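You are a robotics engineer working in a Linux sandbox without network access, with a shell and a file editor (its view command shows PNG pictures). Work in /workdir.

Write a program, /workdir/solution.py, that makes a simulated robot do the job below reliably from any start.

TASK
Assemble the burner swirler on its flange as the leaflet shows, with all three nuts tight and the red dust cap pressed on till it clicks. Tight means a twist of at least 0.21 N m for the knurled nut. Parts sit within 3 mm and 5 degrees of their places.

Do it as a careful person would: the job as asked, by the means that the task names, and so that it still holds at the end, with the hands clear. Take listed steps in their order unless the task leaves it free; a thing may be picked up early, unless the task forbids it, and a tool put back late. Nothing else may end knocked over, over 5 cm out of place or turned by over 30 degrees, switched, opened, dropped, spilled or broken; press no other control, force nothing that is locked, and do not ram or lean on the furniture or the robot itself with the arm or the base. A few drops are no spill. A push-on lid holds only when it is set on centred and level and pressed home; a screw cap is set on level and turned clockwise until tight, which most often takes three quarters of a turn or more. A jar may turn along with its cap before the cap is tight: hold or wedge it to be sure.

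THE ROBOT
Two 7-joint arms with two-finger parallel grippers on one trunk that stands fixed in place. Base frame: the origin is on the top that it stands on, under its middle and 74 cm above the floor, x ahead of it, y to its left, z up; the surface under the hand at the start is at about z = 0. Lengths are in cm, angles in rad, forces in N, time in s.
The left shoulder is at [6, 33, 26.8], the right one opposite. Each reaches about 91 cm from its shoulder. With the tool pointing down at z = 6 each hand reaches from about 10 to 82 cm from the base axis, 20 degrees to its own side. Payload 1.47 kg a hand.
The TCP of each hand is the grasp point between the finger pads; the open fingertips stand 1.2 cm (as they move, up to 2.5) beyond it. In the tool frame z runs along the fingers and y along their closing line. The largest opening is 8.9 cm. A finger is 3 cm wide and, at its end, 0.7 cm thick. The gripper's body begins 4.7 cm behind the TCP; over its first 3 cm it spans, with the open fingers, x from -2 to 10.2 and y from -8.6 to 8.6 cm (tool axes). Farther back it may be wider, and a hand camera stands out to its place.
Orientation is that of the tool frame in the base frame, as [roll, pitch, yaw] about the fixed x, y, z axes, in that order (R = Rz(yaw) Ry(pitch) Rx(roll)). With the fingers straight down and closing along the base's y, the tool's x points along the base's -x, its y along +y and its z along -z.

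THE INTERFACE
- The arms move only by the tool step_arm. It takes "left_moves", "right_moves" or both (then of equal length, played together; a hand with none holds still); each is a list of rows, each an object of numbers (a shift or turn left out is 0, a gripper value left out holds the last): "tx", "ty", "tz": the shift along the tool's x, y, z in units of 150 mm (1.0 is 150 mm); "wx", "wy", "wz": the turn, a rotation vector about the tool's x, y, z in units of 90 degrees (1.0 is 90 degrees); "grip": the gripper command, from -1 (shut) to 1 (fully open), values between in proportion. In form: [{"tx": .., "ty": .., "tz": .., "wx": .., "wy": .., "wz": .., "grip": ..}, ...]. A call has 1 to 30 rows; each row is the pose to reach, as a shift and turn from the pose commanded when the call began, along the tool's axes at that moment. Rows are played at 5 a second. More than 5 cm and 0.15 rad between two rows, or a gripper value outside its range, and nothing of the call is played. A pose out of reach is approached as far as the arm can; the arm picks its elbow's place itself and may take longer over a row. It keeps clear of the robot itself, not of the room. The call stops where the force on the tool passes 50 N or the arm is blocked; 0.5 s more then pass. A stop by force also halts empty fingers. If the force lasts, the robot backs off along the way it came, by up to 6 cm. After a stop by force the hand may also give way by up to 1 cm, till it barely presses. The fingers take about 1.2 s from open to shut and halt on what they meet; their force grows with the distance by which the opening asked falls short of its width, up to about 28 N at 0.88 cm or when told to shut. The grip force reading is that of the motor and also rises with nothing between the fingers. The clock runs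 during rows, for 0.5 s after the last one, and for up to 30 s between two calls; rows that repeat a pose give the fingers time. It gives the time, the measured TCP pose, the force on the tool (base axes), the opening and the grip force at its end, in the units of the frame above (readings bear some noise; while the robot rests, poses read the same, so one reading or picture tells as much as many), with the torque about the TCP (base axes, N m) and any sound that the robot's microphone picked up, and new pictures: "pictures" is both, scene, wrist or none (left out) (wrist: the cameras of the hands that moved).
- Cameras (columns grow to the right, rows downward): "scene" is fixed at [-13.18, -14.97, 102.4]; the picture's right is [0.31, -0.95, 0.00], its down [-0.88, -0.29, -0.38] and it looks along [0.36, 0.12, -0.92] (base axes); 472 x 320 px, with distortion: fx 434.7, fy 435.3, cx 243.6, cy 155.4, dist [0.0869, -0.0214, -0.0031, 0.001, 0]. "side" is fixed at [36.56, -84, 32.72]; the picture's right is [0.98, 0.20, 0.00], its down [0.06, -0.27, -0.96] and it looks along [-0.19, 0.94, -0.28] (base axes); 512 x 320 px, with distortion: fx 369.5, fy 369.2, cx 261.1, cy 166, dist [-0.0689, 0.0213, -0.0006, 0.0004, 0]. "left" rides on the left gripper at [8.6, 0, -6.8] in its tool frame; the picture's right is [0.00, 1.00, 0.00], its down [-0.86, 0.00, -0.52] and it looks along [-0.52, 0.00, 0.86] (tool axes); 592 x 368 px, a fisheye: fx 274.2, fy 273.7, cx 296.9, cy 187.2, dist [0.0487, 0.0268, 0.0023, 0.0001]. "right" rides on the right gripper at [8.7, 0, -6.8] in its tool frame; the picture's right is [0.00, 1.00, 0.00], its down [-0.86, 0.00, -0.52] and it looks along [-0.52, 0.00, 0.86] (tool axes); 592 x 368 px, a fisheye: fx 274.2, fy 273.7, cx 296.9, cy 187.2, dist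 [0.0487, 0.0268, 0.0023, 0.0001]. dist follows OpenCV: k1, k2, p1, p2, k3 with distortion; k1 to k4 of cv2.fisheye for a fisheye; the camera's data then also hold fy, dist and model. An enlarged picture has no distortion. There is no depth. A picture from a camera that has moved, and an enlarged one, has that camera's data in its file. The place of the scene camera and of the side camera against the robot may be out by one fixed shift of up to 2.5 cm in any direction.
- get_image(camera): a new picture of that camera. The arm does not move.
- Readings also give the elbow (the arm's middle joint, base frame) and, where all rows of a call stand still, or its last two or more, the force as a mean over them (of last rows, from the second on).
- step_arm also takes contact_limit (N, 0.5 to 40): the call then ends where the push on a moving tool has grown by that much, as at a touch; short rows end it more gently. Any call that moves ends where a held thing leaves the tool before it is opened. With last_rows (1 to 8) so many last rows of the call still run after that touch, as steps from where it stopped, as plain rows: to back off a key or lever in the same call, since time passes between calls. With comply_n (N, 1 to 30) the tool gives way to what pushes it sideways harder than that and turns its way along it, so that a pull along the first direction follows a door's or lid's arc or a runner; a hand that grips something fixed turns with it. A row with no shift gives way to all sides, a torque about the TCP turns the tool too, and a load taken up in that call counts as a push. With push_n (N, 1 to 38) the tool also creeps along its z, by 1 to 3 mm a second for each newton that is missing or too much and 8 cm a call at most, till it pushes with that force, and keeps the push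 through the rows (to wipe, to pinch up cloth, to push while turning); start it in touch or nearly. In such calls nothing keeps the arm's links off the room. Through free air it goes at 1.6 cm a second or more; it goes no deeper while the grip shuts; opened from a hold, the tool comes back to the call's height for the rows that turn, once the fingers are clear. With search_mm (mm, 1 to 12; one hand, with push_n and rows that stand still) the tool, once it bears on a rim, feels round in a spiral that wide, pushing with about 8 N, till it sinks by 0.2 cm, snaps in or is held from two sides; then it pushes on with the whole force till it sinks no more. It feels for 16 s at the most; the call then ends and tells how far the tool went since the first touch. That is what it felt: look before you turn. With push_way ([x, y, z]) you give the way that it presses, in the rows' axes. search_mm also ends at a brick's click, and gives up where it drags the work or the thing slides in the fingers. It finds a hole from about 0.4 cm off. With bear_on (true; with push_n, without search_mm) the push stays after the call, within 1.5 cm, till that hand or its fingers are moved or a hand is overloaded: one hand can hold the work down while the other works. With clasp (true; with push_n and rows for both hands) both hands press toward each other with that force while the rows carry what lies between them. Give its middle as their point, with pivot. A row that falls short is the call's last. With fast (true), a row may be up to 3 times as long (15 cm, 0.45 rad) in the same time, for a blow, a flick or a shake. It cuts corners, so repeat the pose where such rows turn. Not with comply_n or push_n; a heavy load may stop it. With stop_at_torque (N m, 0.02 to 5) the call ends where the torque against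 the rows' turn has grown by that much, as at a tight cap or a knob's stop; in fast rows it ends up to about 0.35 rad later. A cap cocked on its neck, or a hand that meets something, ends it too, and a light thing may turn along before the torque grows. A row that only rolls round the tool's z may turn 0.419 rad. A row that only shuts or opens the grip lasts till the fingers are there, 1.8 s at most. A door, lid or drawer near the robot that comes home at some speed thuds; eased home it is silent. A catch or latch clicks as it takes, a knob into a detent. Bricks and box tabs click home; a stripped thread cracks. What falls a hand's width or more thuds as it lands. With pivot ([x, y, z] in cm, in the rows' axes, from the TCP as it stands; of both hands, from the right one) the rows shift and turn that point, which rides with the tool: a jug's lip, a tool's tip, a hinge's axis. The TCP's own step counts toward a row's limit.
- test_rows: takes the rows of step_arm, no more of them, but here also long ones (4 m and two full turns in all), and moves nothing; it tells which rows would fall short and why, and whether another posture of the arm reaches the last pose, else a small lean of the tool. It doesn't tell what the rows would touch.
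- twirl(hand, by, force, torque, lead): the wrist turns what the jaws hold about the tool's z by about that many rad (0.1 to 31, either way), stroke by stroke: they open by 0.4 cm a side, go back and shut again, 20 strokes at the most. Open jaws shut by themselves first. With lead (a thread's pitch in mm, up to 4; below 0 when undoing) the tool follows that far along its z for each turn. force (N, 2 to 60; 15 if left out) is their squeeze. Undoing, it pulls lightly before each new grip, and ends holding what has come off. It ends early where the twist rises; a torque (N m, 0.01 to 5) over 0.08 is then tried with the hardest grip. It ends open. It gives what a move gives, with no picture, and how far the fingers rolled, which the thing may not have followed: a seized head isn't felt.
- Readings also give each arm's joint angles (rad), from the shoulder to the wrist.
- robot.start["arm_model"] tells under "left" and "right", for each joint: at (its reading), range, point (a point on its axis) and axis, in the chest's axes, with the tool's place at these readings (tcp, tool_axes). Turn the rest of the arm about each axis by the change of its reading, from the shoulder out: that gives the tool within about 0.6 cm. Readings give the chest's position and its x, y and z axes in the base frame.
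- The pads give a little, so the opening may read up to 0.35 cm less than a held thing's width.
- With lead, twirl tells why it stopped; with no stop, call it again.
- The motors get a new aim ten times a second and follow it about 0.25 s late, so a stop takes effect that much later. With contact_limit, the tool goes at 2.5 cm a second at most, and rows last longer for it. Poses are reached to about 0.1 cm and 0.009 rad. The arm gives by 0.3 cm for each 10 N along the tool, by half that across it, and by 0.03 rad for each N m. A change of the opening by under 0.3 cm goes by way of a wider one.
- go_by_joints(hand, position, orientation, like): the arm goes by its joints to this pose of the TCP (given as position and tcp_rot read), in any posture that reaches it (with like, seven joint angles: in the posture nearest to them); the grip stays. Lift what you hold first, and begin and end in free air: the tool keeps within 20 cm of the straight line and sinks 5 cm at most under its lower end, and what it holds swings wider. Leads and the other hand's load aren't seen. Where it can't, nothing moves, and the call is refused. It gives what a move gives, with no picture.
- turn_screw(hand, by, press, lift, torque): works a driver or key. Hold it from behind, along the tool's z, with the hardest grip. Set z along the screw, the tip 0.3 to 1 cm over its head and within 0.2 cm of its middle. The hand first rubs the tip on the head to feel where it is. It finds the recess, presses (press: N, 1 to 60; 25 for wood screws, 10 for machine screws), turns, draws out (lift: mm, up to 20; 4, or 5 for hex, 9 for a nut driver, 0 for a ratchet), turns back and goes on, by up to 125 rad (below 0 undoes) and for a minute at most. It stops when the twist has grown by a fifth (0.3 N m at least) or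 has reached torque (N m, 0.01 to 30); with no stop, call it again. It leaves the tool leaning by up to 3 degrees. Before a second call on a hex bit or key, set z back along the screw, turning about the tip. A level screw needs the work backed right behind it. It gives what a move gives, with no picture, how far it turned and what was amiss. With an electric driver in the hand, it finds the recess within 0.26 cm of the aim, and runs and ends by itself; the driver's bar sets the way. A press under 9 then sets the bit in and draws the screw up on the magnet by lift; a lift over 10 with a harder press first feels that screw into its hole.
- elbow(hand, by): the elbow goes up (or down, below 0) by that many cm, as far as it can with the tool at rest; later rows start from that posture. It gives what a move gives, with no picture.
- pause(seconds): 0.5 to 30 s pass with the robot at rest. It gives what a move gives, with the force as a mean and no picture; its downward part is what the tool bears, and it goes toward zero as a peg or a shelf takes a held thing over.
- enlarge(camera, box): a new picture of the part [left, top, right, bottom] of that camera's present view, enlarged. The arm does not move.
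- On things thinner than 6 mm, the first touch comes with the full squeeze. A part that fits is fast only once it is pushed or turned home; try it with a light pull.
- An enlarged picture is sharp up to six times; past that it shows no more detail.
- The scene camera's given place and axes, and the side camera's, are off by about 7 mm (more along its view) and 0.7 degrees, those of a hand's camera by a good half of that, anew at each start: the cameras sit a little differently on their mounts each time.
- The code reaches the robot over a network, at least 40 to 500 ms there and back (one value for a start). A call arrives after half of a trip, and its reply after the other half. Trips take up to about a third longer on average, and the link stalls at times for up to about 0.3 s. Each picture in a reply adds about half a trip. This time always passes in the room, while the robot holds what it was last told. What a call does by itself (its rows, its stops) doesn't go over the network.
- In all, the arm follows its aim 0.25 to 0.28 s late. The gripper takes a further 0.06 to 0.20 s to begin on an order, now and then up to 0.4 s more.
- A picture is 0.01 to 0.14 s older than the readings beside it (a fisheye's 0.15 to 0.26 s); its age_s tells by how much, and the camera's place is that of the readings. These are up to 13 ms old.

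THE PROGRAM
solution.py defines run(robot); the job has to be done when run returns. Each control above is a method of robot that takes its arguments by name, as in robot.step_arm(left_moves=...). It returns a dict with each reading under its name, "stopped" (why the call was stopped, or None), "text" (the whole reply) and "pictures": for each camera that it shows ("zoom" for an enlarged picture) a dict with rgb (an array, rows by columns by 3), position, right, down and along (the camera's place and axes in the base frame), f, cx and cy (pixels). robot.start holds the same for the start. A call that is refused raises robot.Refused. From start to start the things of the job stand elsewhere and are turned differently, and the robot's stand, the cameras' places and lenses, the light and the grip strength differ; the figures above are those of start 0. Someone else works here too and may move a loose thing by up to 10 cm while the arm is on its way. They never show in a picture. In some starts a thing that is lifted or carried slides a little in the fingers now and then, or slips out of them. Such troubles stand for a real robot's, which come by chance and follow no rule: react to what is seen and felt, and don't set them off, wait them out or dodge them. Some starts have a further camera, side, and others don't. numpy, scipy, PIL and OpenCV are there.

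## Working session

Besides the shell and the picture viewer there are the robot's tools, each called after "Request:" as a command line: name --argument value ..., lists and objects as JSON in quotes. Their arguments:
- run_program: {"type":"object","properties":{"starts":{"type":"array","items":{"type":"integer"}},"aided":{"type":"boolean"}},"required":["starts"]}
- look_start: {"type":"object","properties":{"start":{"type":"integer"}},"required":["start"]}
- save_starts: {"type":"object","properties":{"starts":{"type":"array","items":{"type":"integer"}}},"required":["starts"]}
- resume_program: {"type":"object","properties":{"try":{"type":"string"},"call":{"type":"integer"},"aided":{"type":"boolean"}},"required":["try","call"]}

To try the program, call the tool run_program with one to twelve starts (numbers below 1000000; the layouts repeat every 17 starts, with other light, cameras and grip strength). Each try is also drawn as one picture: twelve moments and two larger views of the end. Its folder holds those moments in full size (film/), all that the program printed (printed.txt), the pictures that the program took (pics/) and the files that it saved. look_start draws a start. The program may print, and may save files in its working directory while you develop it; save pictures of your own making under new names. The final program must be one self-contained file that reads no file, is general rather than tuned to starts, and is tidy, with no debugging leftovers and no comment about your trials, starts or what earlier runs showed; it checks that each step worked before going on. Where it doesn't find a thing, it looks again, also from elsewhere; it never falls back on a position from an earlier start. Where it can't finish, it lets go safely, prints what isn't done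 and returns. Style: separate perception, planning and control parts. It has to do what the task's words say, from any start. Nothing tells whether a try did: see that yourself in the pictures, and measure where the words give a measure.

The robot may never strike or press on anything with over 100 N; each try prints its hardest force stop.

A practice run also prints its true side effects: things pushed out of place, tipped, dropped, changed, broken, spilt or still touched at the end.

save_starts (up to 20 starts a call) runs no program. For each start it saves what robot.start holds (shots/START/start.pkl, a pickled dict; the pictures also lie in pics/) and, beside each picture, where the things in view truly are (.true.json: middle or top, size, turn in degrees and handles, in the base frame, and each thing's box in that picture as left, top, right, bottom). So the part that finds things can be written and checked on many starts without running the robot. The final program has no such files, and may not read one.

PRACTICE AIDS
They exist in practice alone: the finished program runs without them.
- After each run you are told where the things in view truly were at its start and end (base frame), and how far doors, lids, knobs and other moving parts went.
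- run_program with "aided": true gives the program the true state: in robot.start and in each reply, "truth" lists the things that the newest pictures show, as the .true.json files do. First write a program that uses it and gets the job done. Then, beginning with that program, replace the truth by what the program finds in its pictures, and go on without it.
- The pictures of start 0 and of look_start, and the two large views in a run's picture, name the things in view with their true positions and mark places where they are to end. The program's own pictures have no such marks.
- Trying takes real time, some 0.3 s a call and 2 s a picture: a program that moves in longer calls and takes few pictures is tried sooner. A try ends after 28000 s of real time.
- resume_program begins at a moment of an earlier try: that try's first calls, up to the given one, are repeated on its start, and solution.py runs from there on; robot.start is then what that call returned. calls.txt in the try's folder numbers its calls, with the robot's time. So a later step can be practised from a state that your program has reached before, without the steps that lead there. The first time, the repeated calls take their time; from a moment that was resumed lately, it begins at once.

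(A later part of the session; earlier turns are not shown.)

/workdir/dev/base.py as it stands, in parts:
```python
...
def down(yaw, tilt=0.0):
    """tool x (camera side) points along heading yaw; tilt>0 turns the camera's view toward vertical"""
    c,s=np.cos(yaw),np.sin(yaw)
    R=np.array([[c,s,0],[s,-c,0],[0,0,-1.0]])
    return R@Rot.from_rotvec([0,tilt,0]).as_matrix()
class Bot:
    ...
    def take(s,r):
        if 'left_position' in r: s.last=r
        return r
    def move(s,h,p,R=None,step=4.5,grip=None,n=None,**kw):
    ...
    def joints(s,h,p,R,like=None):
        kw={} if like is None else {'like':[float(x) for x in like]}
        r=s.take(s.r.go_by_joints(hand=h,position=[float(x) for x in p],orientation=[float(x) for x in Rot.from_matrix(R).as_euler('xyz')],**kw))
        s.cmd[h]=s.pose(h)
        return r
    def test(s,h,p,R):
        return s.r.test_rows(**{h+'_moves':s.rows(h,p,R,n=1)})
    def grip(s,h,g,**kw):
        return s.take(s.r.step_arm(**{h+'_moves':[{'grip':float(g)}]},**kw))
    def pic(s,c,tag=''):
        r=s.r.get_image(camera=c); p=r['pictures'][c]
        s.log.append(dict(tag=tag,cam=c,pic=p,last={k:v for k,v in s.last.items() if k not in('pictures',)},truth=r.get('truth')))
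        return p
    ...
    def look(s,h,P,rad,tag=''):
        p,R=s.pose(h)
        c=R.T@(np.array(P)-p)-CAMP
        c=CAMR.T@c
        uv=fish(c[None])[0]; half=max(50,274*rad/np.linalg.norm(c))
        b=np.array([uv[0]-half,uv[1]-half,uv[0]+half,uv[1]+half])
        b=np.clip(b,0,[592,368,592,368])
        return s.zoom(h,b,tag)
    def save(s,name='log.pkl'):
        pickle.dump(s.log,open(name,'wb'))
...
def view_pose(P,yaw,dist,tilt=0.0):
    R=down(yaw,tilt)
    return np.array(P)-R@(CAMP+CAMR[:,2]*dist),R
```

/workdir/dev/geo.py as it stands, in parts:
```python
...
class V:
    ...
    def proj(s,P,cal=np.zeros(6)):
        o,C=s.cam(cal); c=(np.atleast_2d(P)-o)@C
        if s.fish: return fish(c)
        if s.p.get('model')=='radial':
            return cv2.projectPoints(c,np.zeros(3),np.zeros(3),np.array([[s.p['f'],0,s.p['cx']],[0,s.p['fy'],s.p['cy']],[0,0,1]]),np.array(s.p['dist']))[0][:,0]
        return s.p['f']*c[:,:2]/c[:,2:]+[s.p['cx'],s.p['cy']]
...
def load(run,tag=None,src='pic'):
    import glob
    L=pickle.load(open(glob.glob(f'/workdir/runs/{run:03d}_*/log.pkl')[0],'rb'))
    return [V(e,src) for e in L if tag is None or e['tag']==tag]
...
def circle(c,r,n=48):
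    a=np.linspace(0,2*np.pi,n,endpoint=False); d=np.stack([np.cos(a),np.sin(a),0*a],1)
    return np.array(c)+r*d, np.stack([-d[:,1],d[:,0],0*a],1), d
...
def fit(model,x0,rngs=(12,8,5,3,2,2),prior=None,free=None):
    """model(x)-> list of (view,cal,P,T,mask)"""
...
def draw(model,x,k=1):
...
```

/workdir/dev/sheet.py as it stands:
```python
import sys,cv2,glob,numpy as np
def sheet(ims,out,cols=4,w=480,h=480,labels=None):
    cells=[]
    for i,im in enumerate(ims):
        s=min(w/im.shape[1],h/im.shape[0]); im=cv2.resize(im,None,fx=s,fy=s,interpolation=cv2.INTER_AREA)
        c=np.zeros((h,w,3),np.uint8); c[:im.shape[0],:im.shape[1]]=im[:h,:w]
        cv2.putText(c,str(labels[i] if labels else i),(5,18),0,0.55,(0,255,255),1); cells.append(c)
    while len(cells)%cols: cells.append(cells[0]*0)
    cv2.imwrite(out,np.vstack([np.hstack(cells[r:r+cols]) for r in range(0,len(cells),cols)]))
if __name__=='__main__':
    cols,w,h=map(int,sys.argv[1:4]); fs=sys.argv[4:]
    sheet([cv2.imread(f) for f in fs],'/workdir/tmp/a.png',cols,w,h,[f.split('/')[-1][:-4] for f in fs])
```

View /workdir/tmp/a.png

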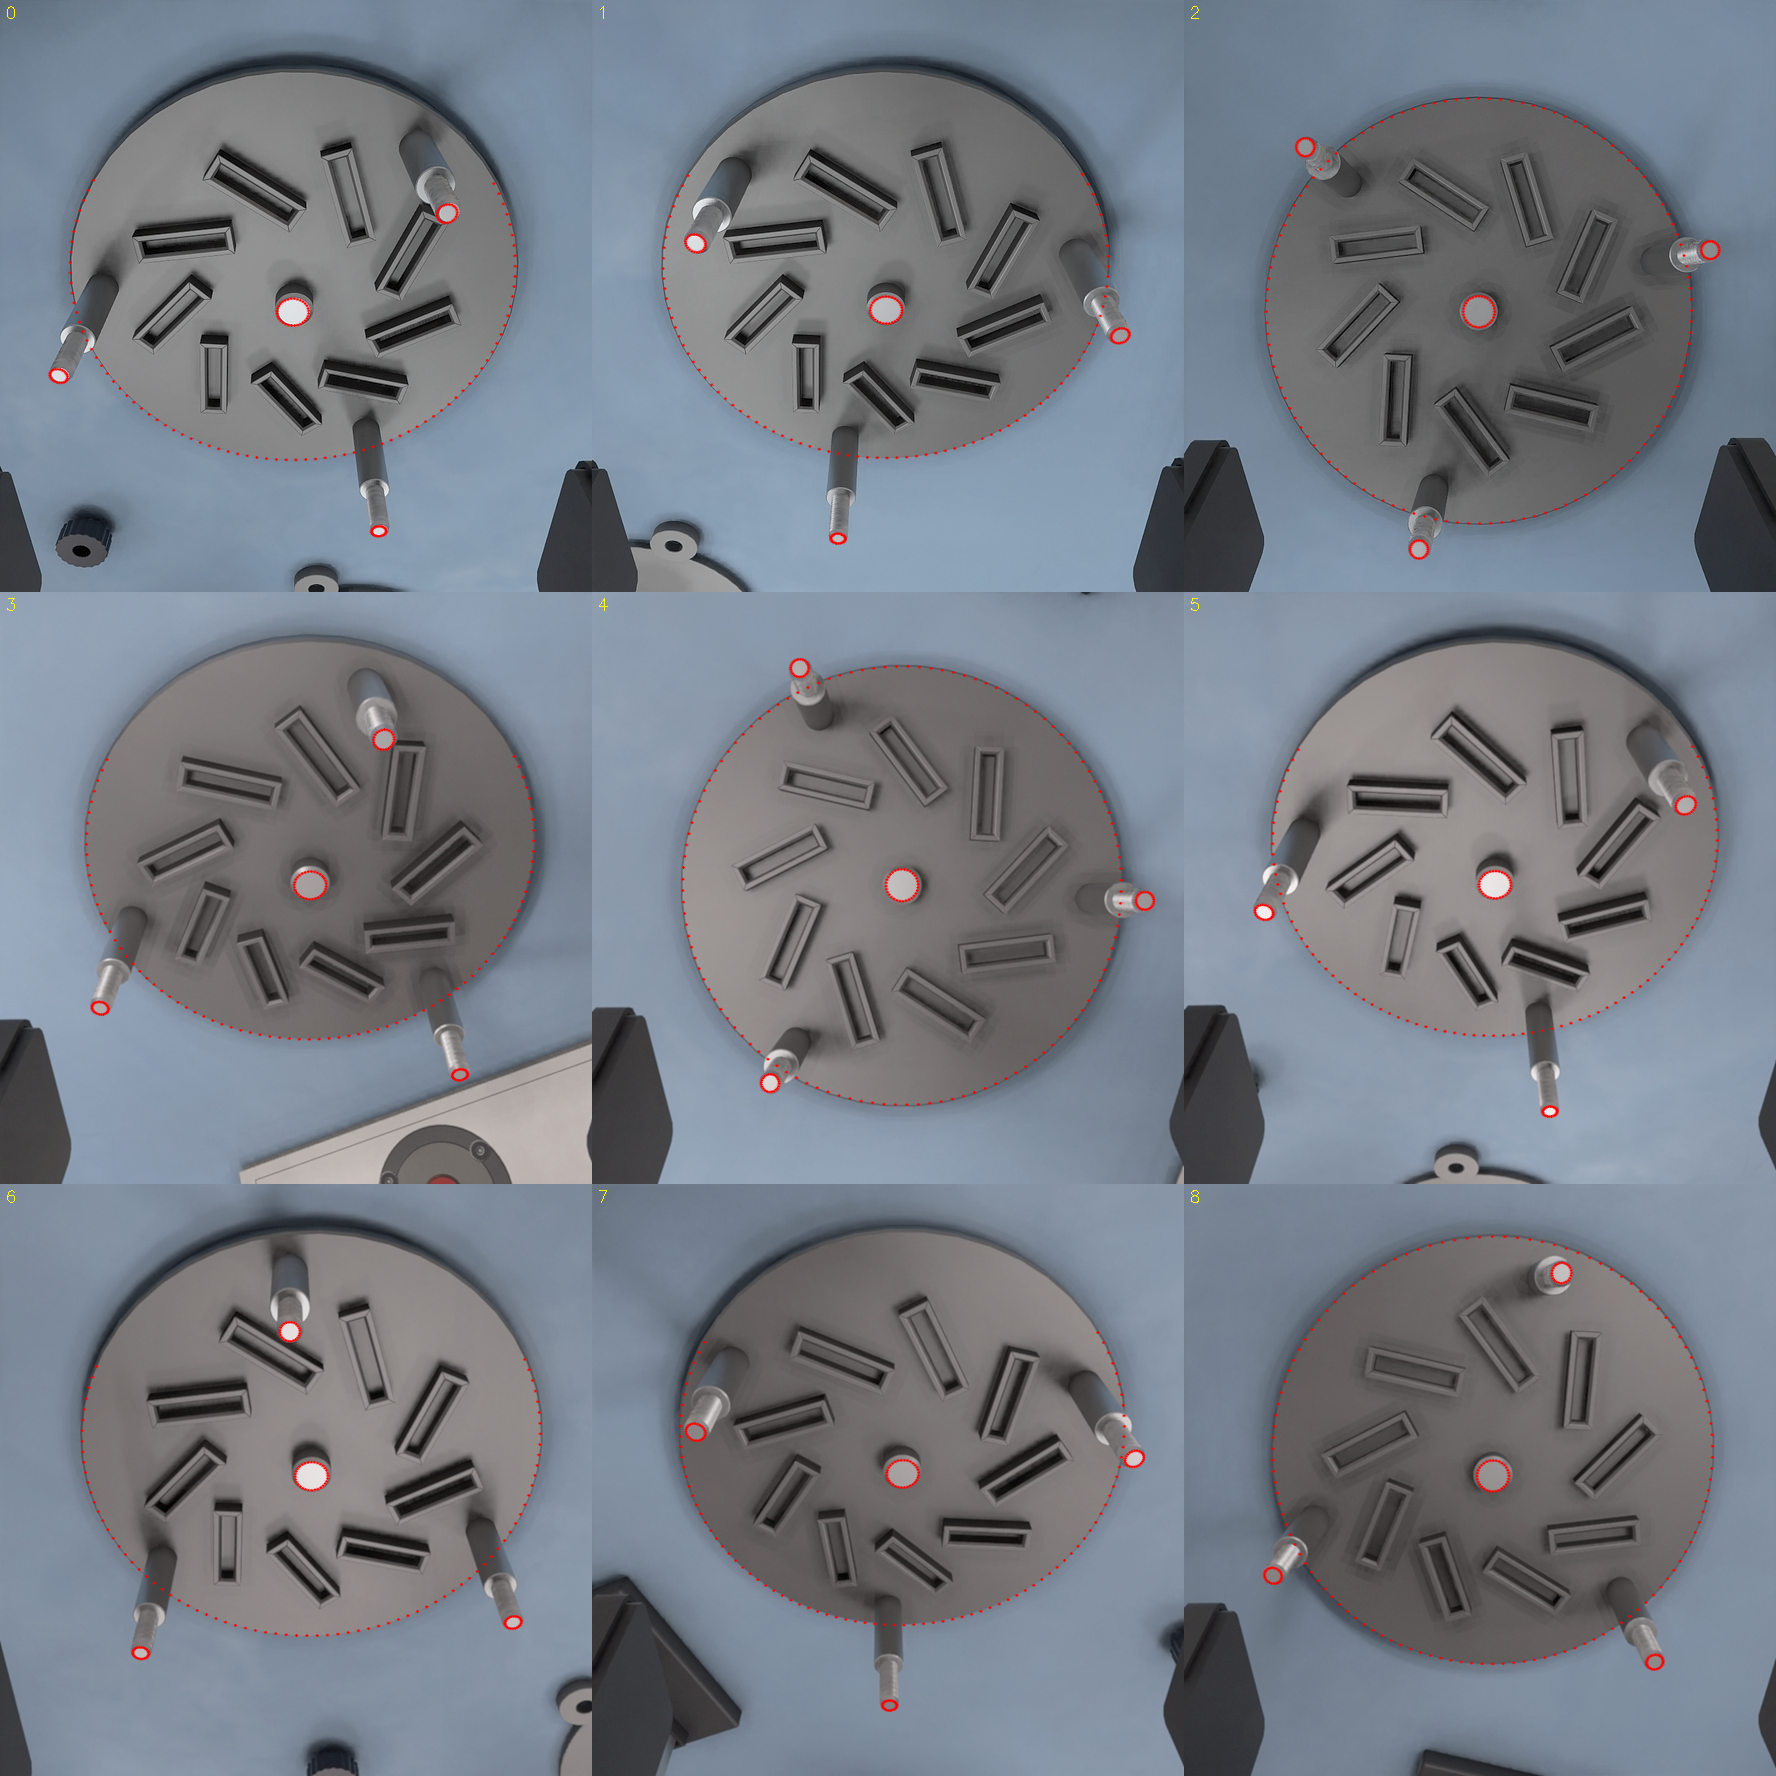

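```bash
cd /workdir
cat > solution.py <<'EOF'
import sys; sys.path.insert(0,'/workdir/dev')
from base import *
def run(robot):
    b=Bot(robot)
    def v(h,P,yaw,dist,tilt,rad,tag):
        p,R=view_pose(P,np.radians(yaw),dist,np.radians(tilt))
        t=b.test(h,p,R)['text']
        print(tag,yaw,p,t)
        if 'every row' not in t: return
        r=b.move(h,p,R); print(r[h+'_position'],r[h+'_tcp_rot'],r[h+'_joint angles'],r['stopped'])
        r=b.take(robot.pause(seconds=0.5))
        b.look(h,P,rad,tag)
    b.move('right',[40,-35,30],down(np.radians(150)))
    b.move('left',[36,55,30],down(np.radians(150)))
    b.move('left',[36,55,30],down(np.radians(90)))
    N=[40.4,59.6,1.6]; Rg=[32.1,59.2,0.5]; C=[23.2,52.8,1.6]
    v('left',N,90,22,0,2.5,'nozzle'); b.look('left',Rg,3.5,'ring'); b.look('left',C,2.5,'cone')
    v('left',Rg,90,22,-35,3.5,'ring'); b.look('left',N,2.5,'nozzle'); b.look('left',C,2.5,'cone')
    v('left',Rg,20,22,31,3.5,'ring'); b.look('left',N,2.5,'nozzle'); b.look('left',C,2.5,'cone')
    v('left',[36,40,3.2],20,27,0,11,'rack')
    v('left',[36,40,3.2],74,27,0,11,'rack')
    v('left',[36,40,3.2],74,27,31,11,'rack')
    F=[35.2,16.3,2]
    v('left',F,74,22,0,5,'slots')
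    v('left',F,74,28,0,11,'flange')
    v('left',F,74,28,-35,11,'flange')
    v('left',F,10,28,0,11,'flange')
    v('left',F,-40,28,0,11,'flange')
    b.move('left',[38,22,22],down(np.radians(-90)))
    b.move('right',[40,-25,30],down(np.radians(30)))
    b.move('right',[40,-25,30],down(np.radians(-90)))
    v('right',[47.1,-20.3,0.8],-90,22,0,2.5,'nut'); b.pic('right','wide')
    v('right',[47.1,-20.3,0.8],-90,22,-35,2.5,'nut')
    p,R=view_pose([38,22,22],np.radians(-90),32,np.radians(-58)); b.move('right',[38,-15,25],down(np.radians(-90))); b.move('right',p,R)
    b.look('right',[38,22,28],12,'hand')
    b.move('left',[38,22,22],down(np.radians(0)))
    for g in (1,0,-0.4,-0.9):
        b.grip('left',g); b.look('right',[38,22,24],7,'hand')
    b.pic('right','hand')
    b.move('left',[38,22,22],down(np.radians(90)))
    b.look('right',[38,22,24],7,'hand')
    b.move('left',[38,45,30],down(np.radians(90)))
    b.move('right',[35,-15,30],down(np.radians(-45)))
    v('right',[0,0,12],-20,42,-40,18,'pole'); b.pic('right','pole')
    v('right',[0,0,12],-70,42,-40,18,'pole'); b.pic('right','pole')
    b.pic('scene'); b.pic('side')
    b.save()
EOF
```

```text
(no output)
```

Request:
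run_program --starts '[15]'

```text
start 15: the program ran to its end; ended at 95 s after 91 calls; force stops 0; side effects: none; picture: runs/005_start15/film.png
truly, at the start (base frame, cm): burner flange middle [35.2, 16.3, 3.5], turned -74.0 degrees; swirl vane middle [40.3, 47.0, 3.2], turned -16.0 degrees; swirl vane middle [39.3, 43.5, 3.2], turned -16.0 degrees; swirl vane middle [38.3, 40.1, 3.2], turned -16.0 degrees; swirl vane middle [37.4, 36.6, 3.2], turned -16.0 degrees; swirl vane middle [36.4, 33.1, 3.2], turned -16.0 degrees; swirl vane middle [34.6, 46.7, 3.2], turned -16.0 degrees; swirl vane middle [33.6, 43.3, 3.2], turned -16.0 degrees; swirl vane middle [32.7, 39.8, 3.2], turned -16.0 degrees; swirl vane middle [31.7, 36.3, 3.2], turned -16.0 degrees; hub cone middle [23.2, 52.8, 1.6], turned 40.0 degrees; fuel nozzle middle [40.4, 59.6, 1.6], turned 179.0 degrees; outlet cover middle [19.1, -7.4, 2.0], turned 97.0 degrees; copper seal ring middle [32.1, 59.2, 0.5], turned -84.0 degrees; knurled nut middle [16.6, 11.8, 0.8], turned -52.0 degrees; knurled nut middle [47.1, -20.3, 0.8], turned 122.0 degrees
truly, at the end (base frame, cm): burner flange middle [35.2, 16.3, 3.5], turned -74.0 degrees; swirl vane middle [40.3, 47.0, 3.2], turned -16.0 degrees; swirl vane middle [39.3, 43.5, 3.2], turned -16.0 degrees; swirl vane middle [38.3, 40.1, 3.2], turned -16.0 degrees; swirl vane middle [37.4, 36.6, 3.2], turned -16.0 degrees; swirl vane middle [36.4, 33.1, 3.2], turned -16.0 degrees; swirl vane middle [34.6, 46.7, 3.2], turned -16.0 degrees; swirl vane middle [33.6, 43.3, 3.2], turned -16.0 degrees; swirl vane middle [32.7, 39.8, 3.2], turned -16.0 degrees; swirl vane middle [31.7, 36.3, 3.2], turned -16.0 degrees; hub cone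 middle [23.2, 52.8, 1.6], turned 40.0 degrees; fuel nozzle middle [40.4, 59.6, 1.6], turned 179.0 degrees; outlet cover middle [19.1, -7.4, 2.0], turned 97.0 degrees; copper seal ring middle [32.1, 59.2, 0.5], turned -84.0 degrees; knurled nut middle [16.6, 11.8, 0.8], turned -52.0 degrees; knurled nut middle [47.1, -20.3, 0.8], turned 122.0 degrees
nozzle 90 [40.4   62.315 13.636] every row is in reach
[40.41, 62.23, 13.74] [-3.138, 0.0, 1.573] [-0.675, 0.061, -0.028, 2.246, 0.0, 0.836, 0.869] None
ring 90 [32.1   68.328  8.802] every row is in reach
[35.04, 65.91, 10.61] [3.136, 0.417, 1.557] [-0.862, 0.318, -0.108, 1.984, 0.283, 1.206, 0.436] stopped in row 5 (left hand): the arm was blocked (hand on something outside); the commanded pose is now the measured one
ring 20 [28.462 57.876 12.216] every row is in reach
[28.4, 57.83, 12.05] [3.142, -0.541, 0.349] [-0.517, -0.552, -0.431, 3.042, 0.449, 0.164, -1.018] None
rack 20 [40.979 41.812 19.517] every row is in reach
[40.99, 41.85, 19.53] [-3.14, 0.005, 0.351] [-0.696, -0.358, 0.421, 2.464, 0.168, 1.018, -0.038] None
rack 74 [37.46  45.093 19.517] every row is in reach
[37.55, 45.28, 19.47] [-3.142, 0.002, 1.297] [-0.899, -0.466, 0.49, 2.534, 0.25, 1.038, 0.714] None
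rack 74 [34.935 36.287 19.916] every row is in reach
[35.08, 36.33, 19.95] [-3.14, -0.543, 1.297] [-0.675, -1.011, 0.897, 2.793, 0.253, 0.96, 1.148] None
slots 74 [35.948 18.91  14.036] every row is in reach
[36.01, 18.81, 13.96] [-3.138, -0.002, 1.295] [-0.578, -0.609, 1.0, 2.618, 0.616, 0.984, 1.25] None
flange 74 [36.803 21.89  19.174] every row is in reach
[36.94, 22.04, 18.99] [-3.141, 0.0, 1.297] [-0.602, -0.681, 0.848, 2.55, 0.545, 1.147, 1.171] None
flange 74 [39.228 30.347 12.733] every row is in reach
[39.28, 30.42, 12.54] [-3.133, 0.611, 1.293] [-0.782, -0.065, 0.536, 2.459, 0.602, 1.164, 0.674] None
flange 10 [40.926 17.31  19.174] every row is in reach
[40.91, 17.31, 19.07] [3.141, 0.002, 0.173] [-0.482, -0.375, 0.848, 2.398, 0.33, 1.026, 0.326] None
flange -40 [39.654 12.562 19.174] every row is in reach
[39.69, 12.57, 19.15] [-3.138, 0.002, -0.698] [-0.278, -0.295, 0.782, 2.365, 0.241, 1.004, -0.347] None
nut -90 [ 47.1   -23.015  12.836] every row is in reach
[47.36, -22.76, 12.78] [3.138, 0.002, -1.562] [-0.859, 0.003, 1.1, 2.351, 0.0, 0.792, 1.803] None
nut -90 [ 47.1   -29.428   9.102] every row is in reach
[47.1, -29.09, 8.99] [-3.135, 0.609, -1.561] [-1.126, 0.241, 0.976, 2.384, 0.574, 0.808, 0.969] None
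pole -20 [27.006 -9.829 25.952] every row is in reach
[26.93, -9.75, 25.72] [3.14, 0.696, -0.345] [-0.485, -0.311, 0.848, 2.206, 0.616, 1.756, 0.536] None
pole -70 [  9.829 -27.006  25.952] right hand would fall short: row 1 (row 1: the arm would meet the robot's body; short by 8.0 cm and 0.279 rad; no clear posture reaches the last pose from here)
```

```bash
cd /workdir; python3 dev/sheet.py 7 285 285 $(ls runs/005_start15/pics/*.png | grep -v 000_)
```

```text
(no output)
```

View /workdir/tmp/a.png

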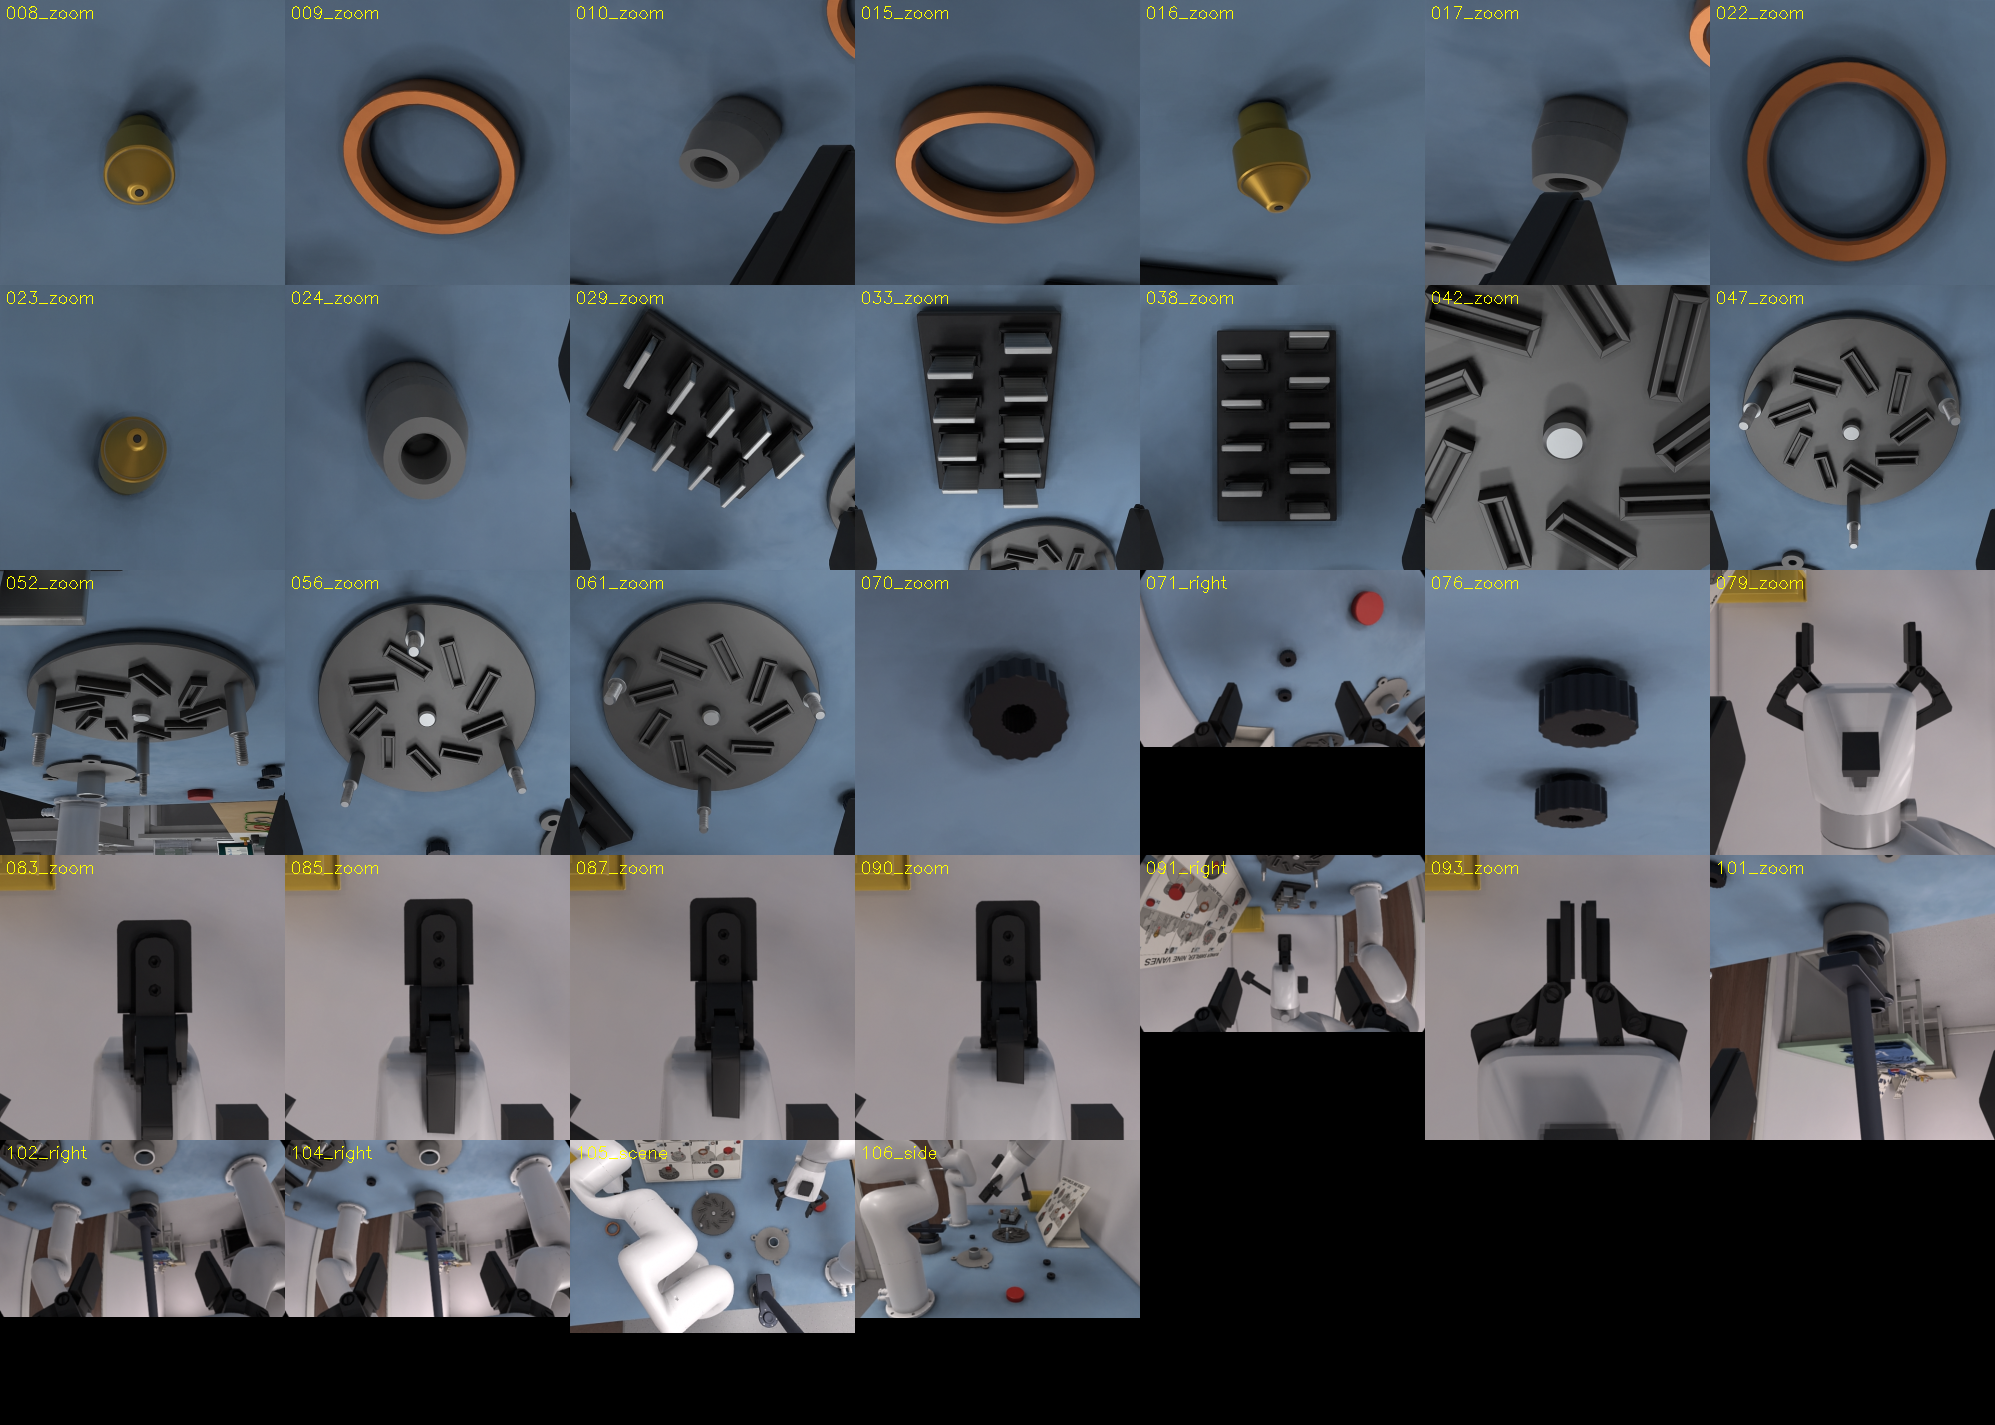

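View /workdir/runs/005_start15/film.png

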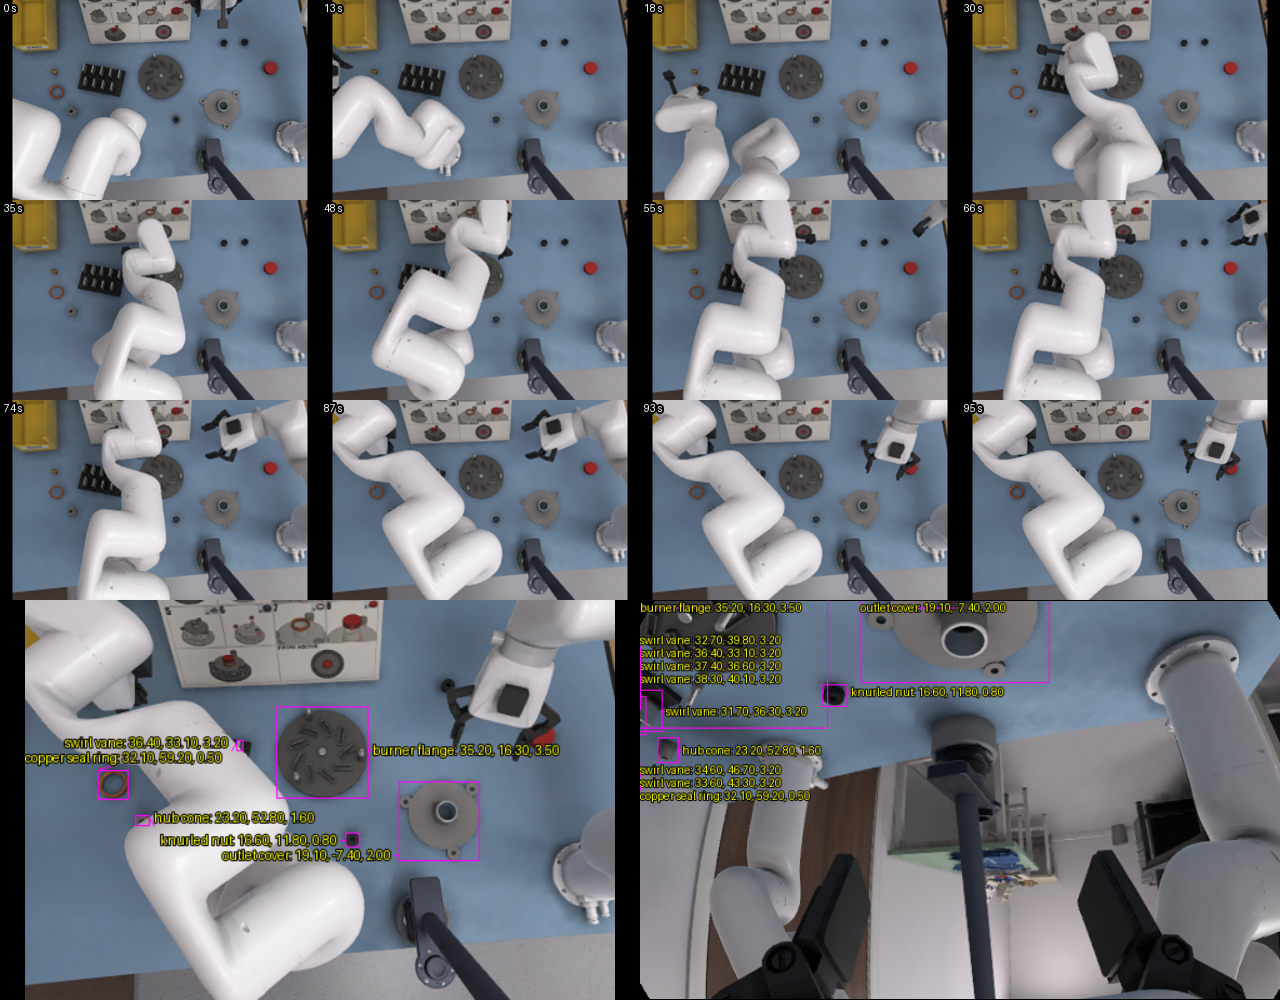

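```bash
cd /workdir; cat > tmp/t.py <<'EOF'
import sys; sys.path.insert(0,'dev')
from geo import *
from sheet import sheet
import json,glob
ims=[]
for i in range(17):
    s=pickle.load(open(f'shots/{i}/start.pkl','rb'))
    out=None
    for c in ('scene','left','right'):
        v=V(dict(cam=c,pic=s['pictures'][c],last=s))
        a=np.arange(-75,75,0.3); X,Y=np.meshgrid(a,-a)
        P=np.stack([30+Y,25-X,X*0],-1).reshape(-1,3)
        cc=(P-v.pos)@v.C
        ok=(cc[:,2]>0.1)&(np.hypot(cc[:,0],cc[:,1])<cc[:,2]*(1.6 if c=='scene' else 5))
        uv=v.proj(P); uv[~ok]=-10; uv=uv.reshape(*X.shape,2).astype(np.float32)
        im=cv2.remap(v.rgb,uv[...,0],uv[...,1],cv2.INTER_LINEAR).astype(int)
        blue=(im[...,2]>im[...,0]*1.25)&(im[...,2]>50)
        if out is None: out=im; b0=blue
        else:
            m=(blue&~b0)|(out.sum(2)==0); out[m]=im[m]; b0|=blue
    out=out.astype(np.uint8)[:,:,::-1].copy()
    px=lambda p:(int((25-p[1]+75)/0.3),int((30-p[0]+75)/0.3))
    for p,r in (((6,33),6.3),((6,-33),6.3),((0,0),5)): cv2.circle(out,px(p),int(r/0.3),(255,0,255),1)
    for f in glob.glob(f'shots/{i}/pics/*.true.json'):
        for t in json.load(open(f))['things']: cv2.circle(out,px(t['centre']),2,(0,255,0),-1)
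    ims.append(out)
sheet(ims[:12],'tmp/a.png',4,500,500)
sheet(ims[12:],'tmp/b.png',3,500,500,list(range(12,17)))
EOF
python3 tmp/t.py
```

```text
(no output)
```

View /workdir/tmp/a.png

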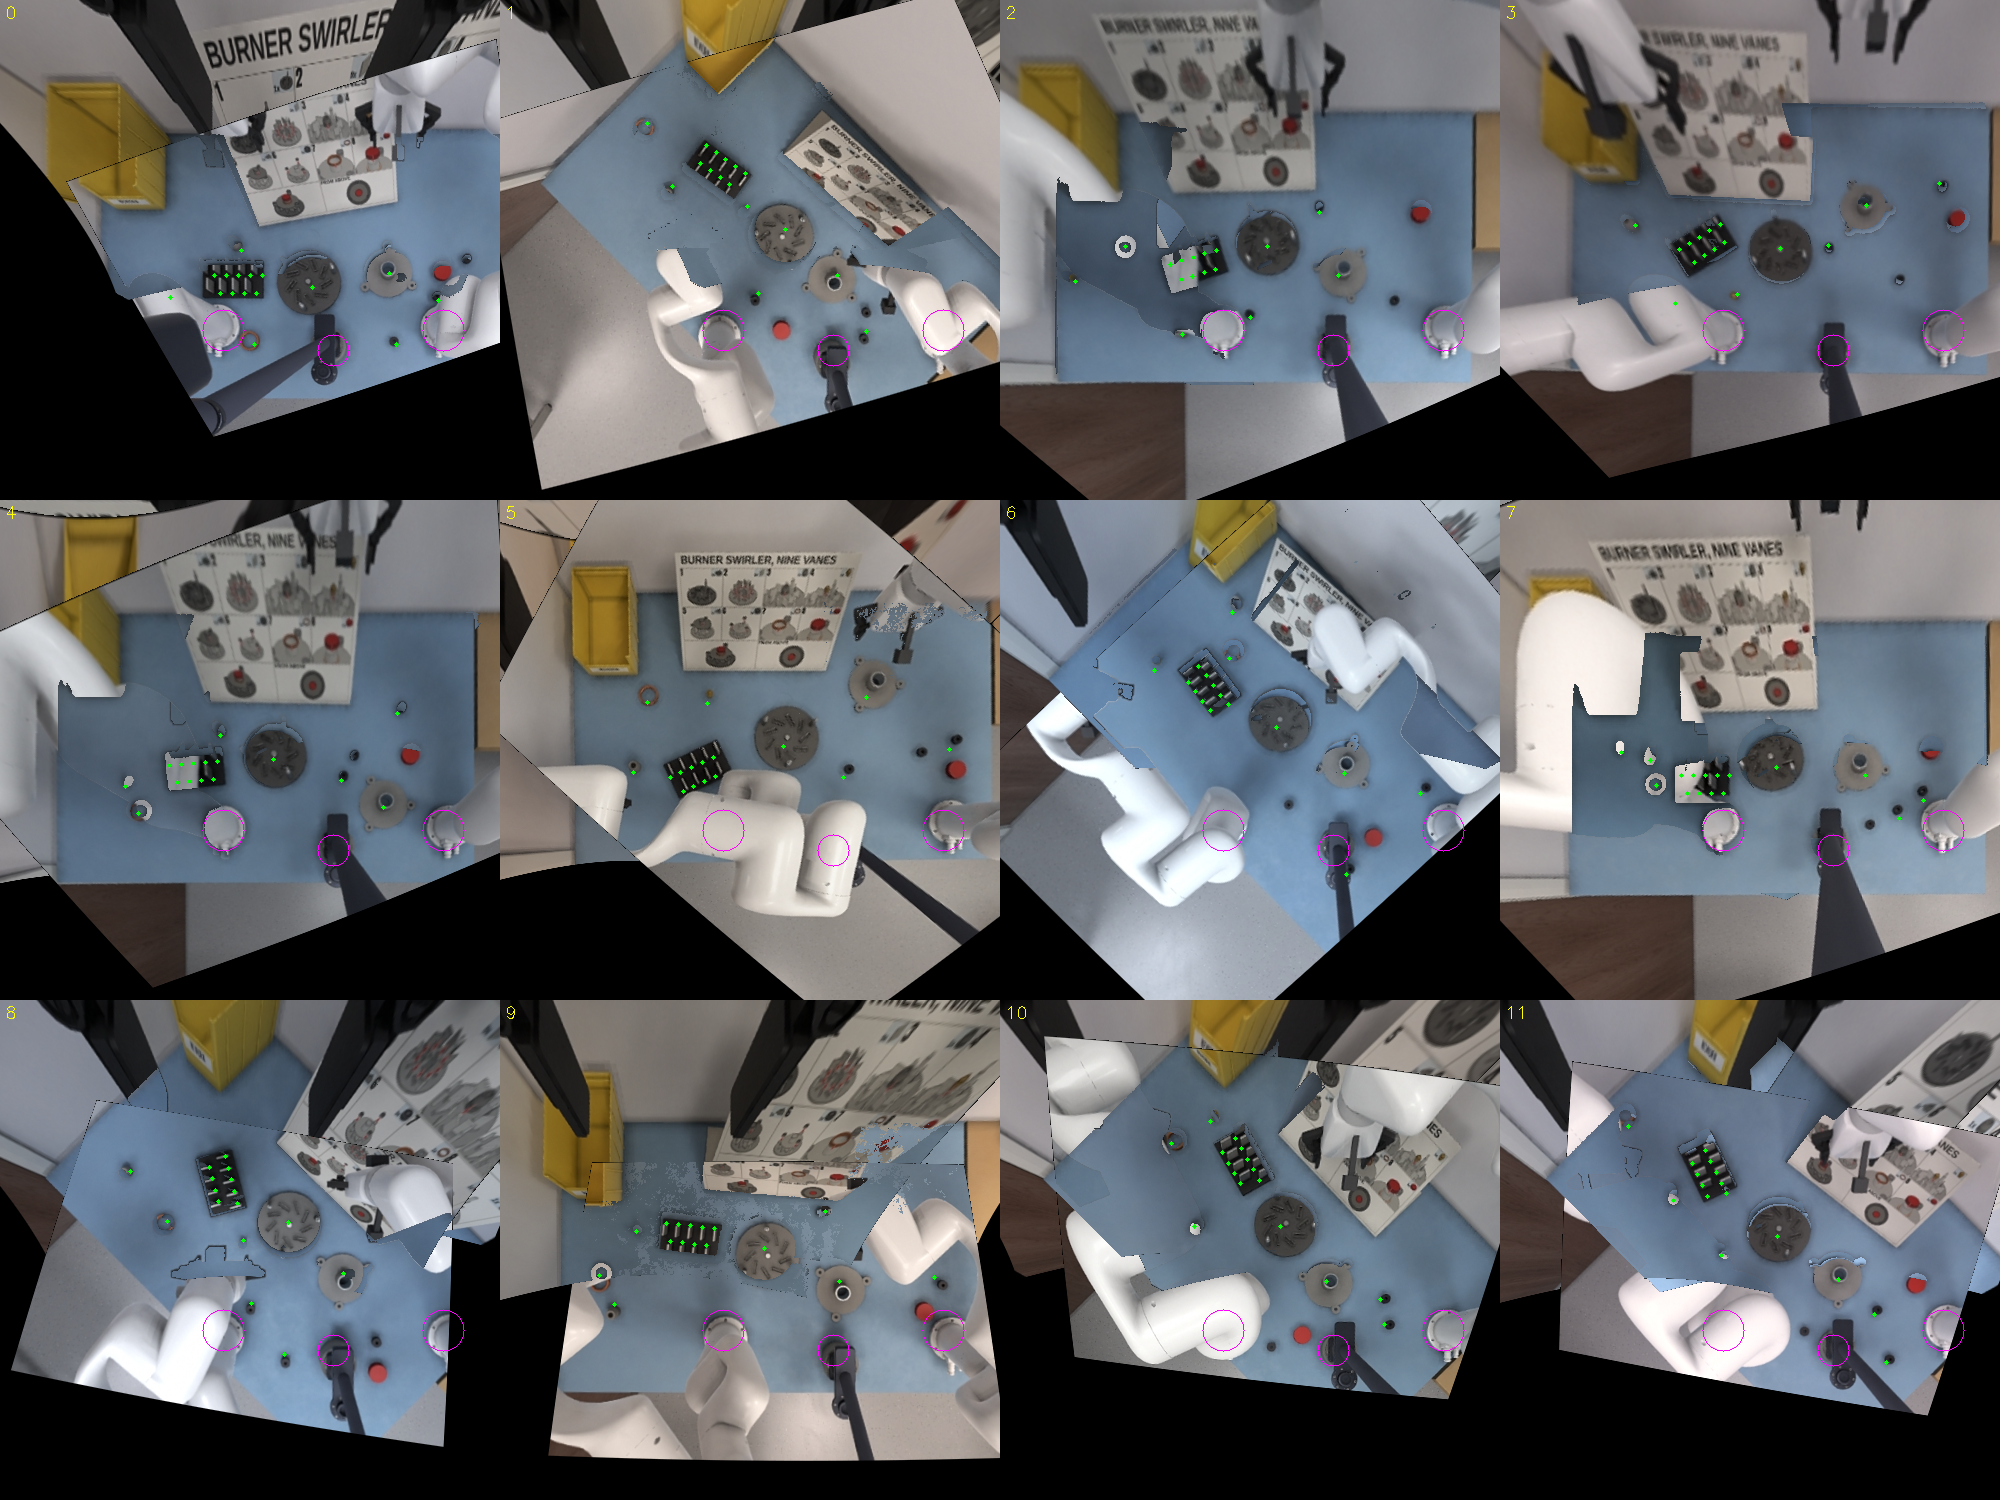

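```bash
cd /workdir
cat > dev/kin.py <<'EOF'
from base import *
def rotm(a,t):
    a=np.asarray(a); K=np.array([[0,-a[2],a[1]],[a[2],0,-a[0]],[-a[1],a[0],0]])
    return np.eye(3)+np.sin(t)*K+(1-np.cos(t))*K@K
class Kin:
    def __init__(s,m,chest=np.array([0,0,26.8])):
        s.at=np.array(m['at']); s.rng=np.array(m['range']); s.pt=np.array(m['point'])+chest
        s.ax=np.array(m['axis']); s.ax/=np.linalg.norm(s.ax,axis=1,keepdims=True)
        s.tcp=np.array(m['tcp'])+chest; s.R0=np.array(m['tool_axes']).T
    def fk(s,q):
        R=np.eye(3); t=np.zeros(3); P=[];A=[]
        for i in range(7):
            P.append(R@s.pt[i]+t); A.append(R@s.ax[i])
            Ri=rotm(s.ax[i],q[i]-s.at[i]); t=R@(s.pt[i]-Ri@s.pt[i])+t; R=R@Ri
        return R@s.tcp+t,R@s.R0,np.array(P),np.array(A)
    def ik(s,p,R,q0,w=np.ones(7)):
        q=np.array(q0,float)
        for it in range(100):
            pp,RR,P,A=s.fk(q)
            e=np.r_[(p-pp)/30,Rot.from_matrix(R@RR.T).as_rotvec()]
            if np.linalg.norm(e)<1e-4: return q
            J=np.vstack([np.cross(A,pp-P).T/30,A.T])*w
            d=w*(J.T@np.linalg.solve(J@J.T+1e-3*np.eye(6),e)); d*=min(1,0.3/np.abs(d).max())
            q=np.clip(q+d,s.rng[:,0],s.rng[:,1])
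        return None
EOF
cat > tmp/t.py <<'EOF'
import sys; sys.path.insert(0,'dev')
from kin import *
for i in (0,5,15):
  s=pickle.load(open(f'shots/{i}/start.pkl','rb'))
  for h in ('left','right'):
    k=Kin(s['arm_model'][h]); p,R,P,A=k.fk([0,0,0,np.pi,0,0,0])
    print(h,p,R.ravel());
    if i==0: print(np.c_[P,A])
k=Kin(s['arm_model']['left'])
for r in (11,13,16,20):
    print(r,k.ik(np.array([6+r,33,5.]),down(0),[0,-.5,0,2.8,3.0,-.5,3.0]),k.ik(np.array([6+r,33,5.]),down(0),[0,-.5,0,2.8,2.2,-.5,-2.2]))
EOF
python3 tmp/t.py
cat > solution.py <<'EOF'
import sys; sys.path.insert(0,'/workdir/dev')
from kin import *
def run(robot):
    b=Bot(robot)
    for r in (9,11,13,15,17,19,21):
        for yaw in (0,90):
            print('L',r,yaw,b.test('left',[6+r,33,4],down(np.radians(yaw)))['text'])
    for tilt in (-15,-25,-35):
        for r in (9,11,13): print('Lt',r,tilt,b.test('left',[6+r,33,4],down(0,np.radians(tilt)))['text'])
    for P in ((-7.3,-4,2.7),(-8.3,3.1,2.7),(5.7,-9.9,2.7),(15,-31.4,2.7),(9.8,24.9,2.7),(1.7,23.7,2.7),(1.6,-18.8,2.7)):
        for h in ('left','right'):
            for yaw in (0,90,180,-90):
                print(h,P,yaw,b.test(h,P,down(np.radians(yaw)))['text'])
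    k=Kin(robot.start['arm_model']['left'])
    for P,yaw,q0 in (([36,45,25],0,[0,0,0,2.4,0,.8,0]),([36,15,15],90,[0.5,0,0,2.4,0,.8,2]),([36,15,15],-170,[0.5,0,0,2.4,0,.8,-2]),([30,33,20],0,[0,0,0,2.4,0,.8,0]),([22,33,20],100,[0,-.5,0,2.8,3.0,-.5,-1.0])):
        q=k.ik(np.array(P,float),down(np.radians(yaw)),q0,np.array([1,1,.1,1,1,1,1])); print('like',q)
        try: r=b.joints('left',P,down(np.radians(yaw)),q); print(r['text'][:330])
        except robot.Refused as e: print('refused',e)
    b.pic('side');b.pic('scene')
    for r in (9,10,11,12,13,15,17):
        for yaw in (45,90,135): print('F',r,yaw,b.test('left',[6+r,33,4],down(np.radians(yaw)))['text'])
EOF
```

```text
left [26.598 33.002 -2.83 ] [ 1.  0.  0.  0. -1.  0.  0. -0. -1.]
[[ 6.    33.    26.8    0.     0.    -1.   ]
 [ 6.    33.    26.8   -0.     1.     0.   ]
 [ 6.003 33.002 56.105  0.     0.    -1.   ]
 [11.248 33.002 56.109 -0.     1.    -0.   ]
 [18.993 33.002 21.85  -0.    -0.     1.   ]
 [18.993 33.002 21.85  -0.     1.     0.   ]
 [26.594 33.003 12.15  -0.    -0.     1.   ]]
right [ 26.578 -33.003  -2.831] [ 1.  0. -0.  0. -1. -0. -0.  0. -1.]
[[  6.    -33.     26.8     0.      0.      1.   ]
 [  6.    -33.     26.8    -0.      1.      0.   ]
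 [  6.    -33.003  56.106   0.      0.      1.   ]
 [ 11.248 -32.996  56.107  -0.      1.      0.   ]
 [ 18.995 -32.997  21.851  -0.     -0.     -1.   ]
 [ 18.995 -32.997  21.851  -0.      1.      0.   ]
 [ 26.586 -33.     12.149  -0.     -0.     -1.   ]]
left [26.593 33.009 -2.83 ] [ 1.  0. -0.  0. -1. -0. -0.  0. -1.]
right [ 26.604 -32.993  -2.826] [ 1.  0. -0.  0. -1.  0. -0. -0. -1.]
left [26.6   32.984 -2.824] [ 1. -0. -0. -0. -1. -0. -0.  0. -1.]
right [ 26.601 -33.     -2.83 ] [ 1.  0.  0.  0. -1.  0.  0. -0. -1.]
11 None [ 0.569 -0.37  -0.387  2.991  2.859 -0.513 -2.688]
13 None [ 0.591 -0.289 -0.446  2.922  2.88  -0.496 -2.749]
16 None [ 0.619 -0.174 -0.531  2.815  2.952 -0.484 -2.879]
20 None None
```

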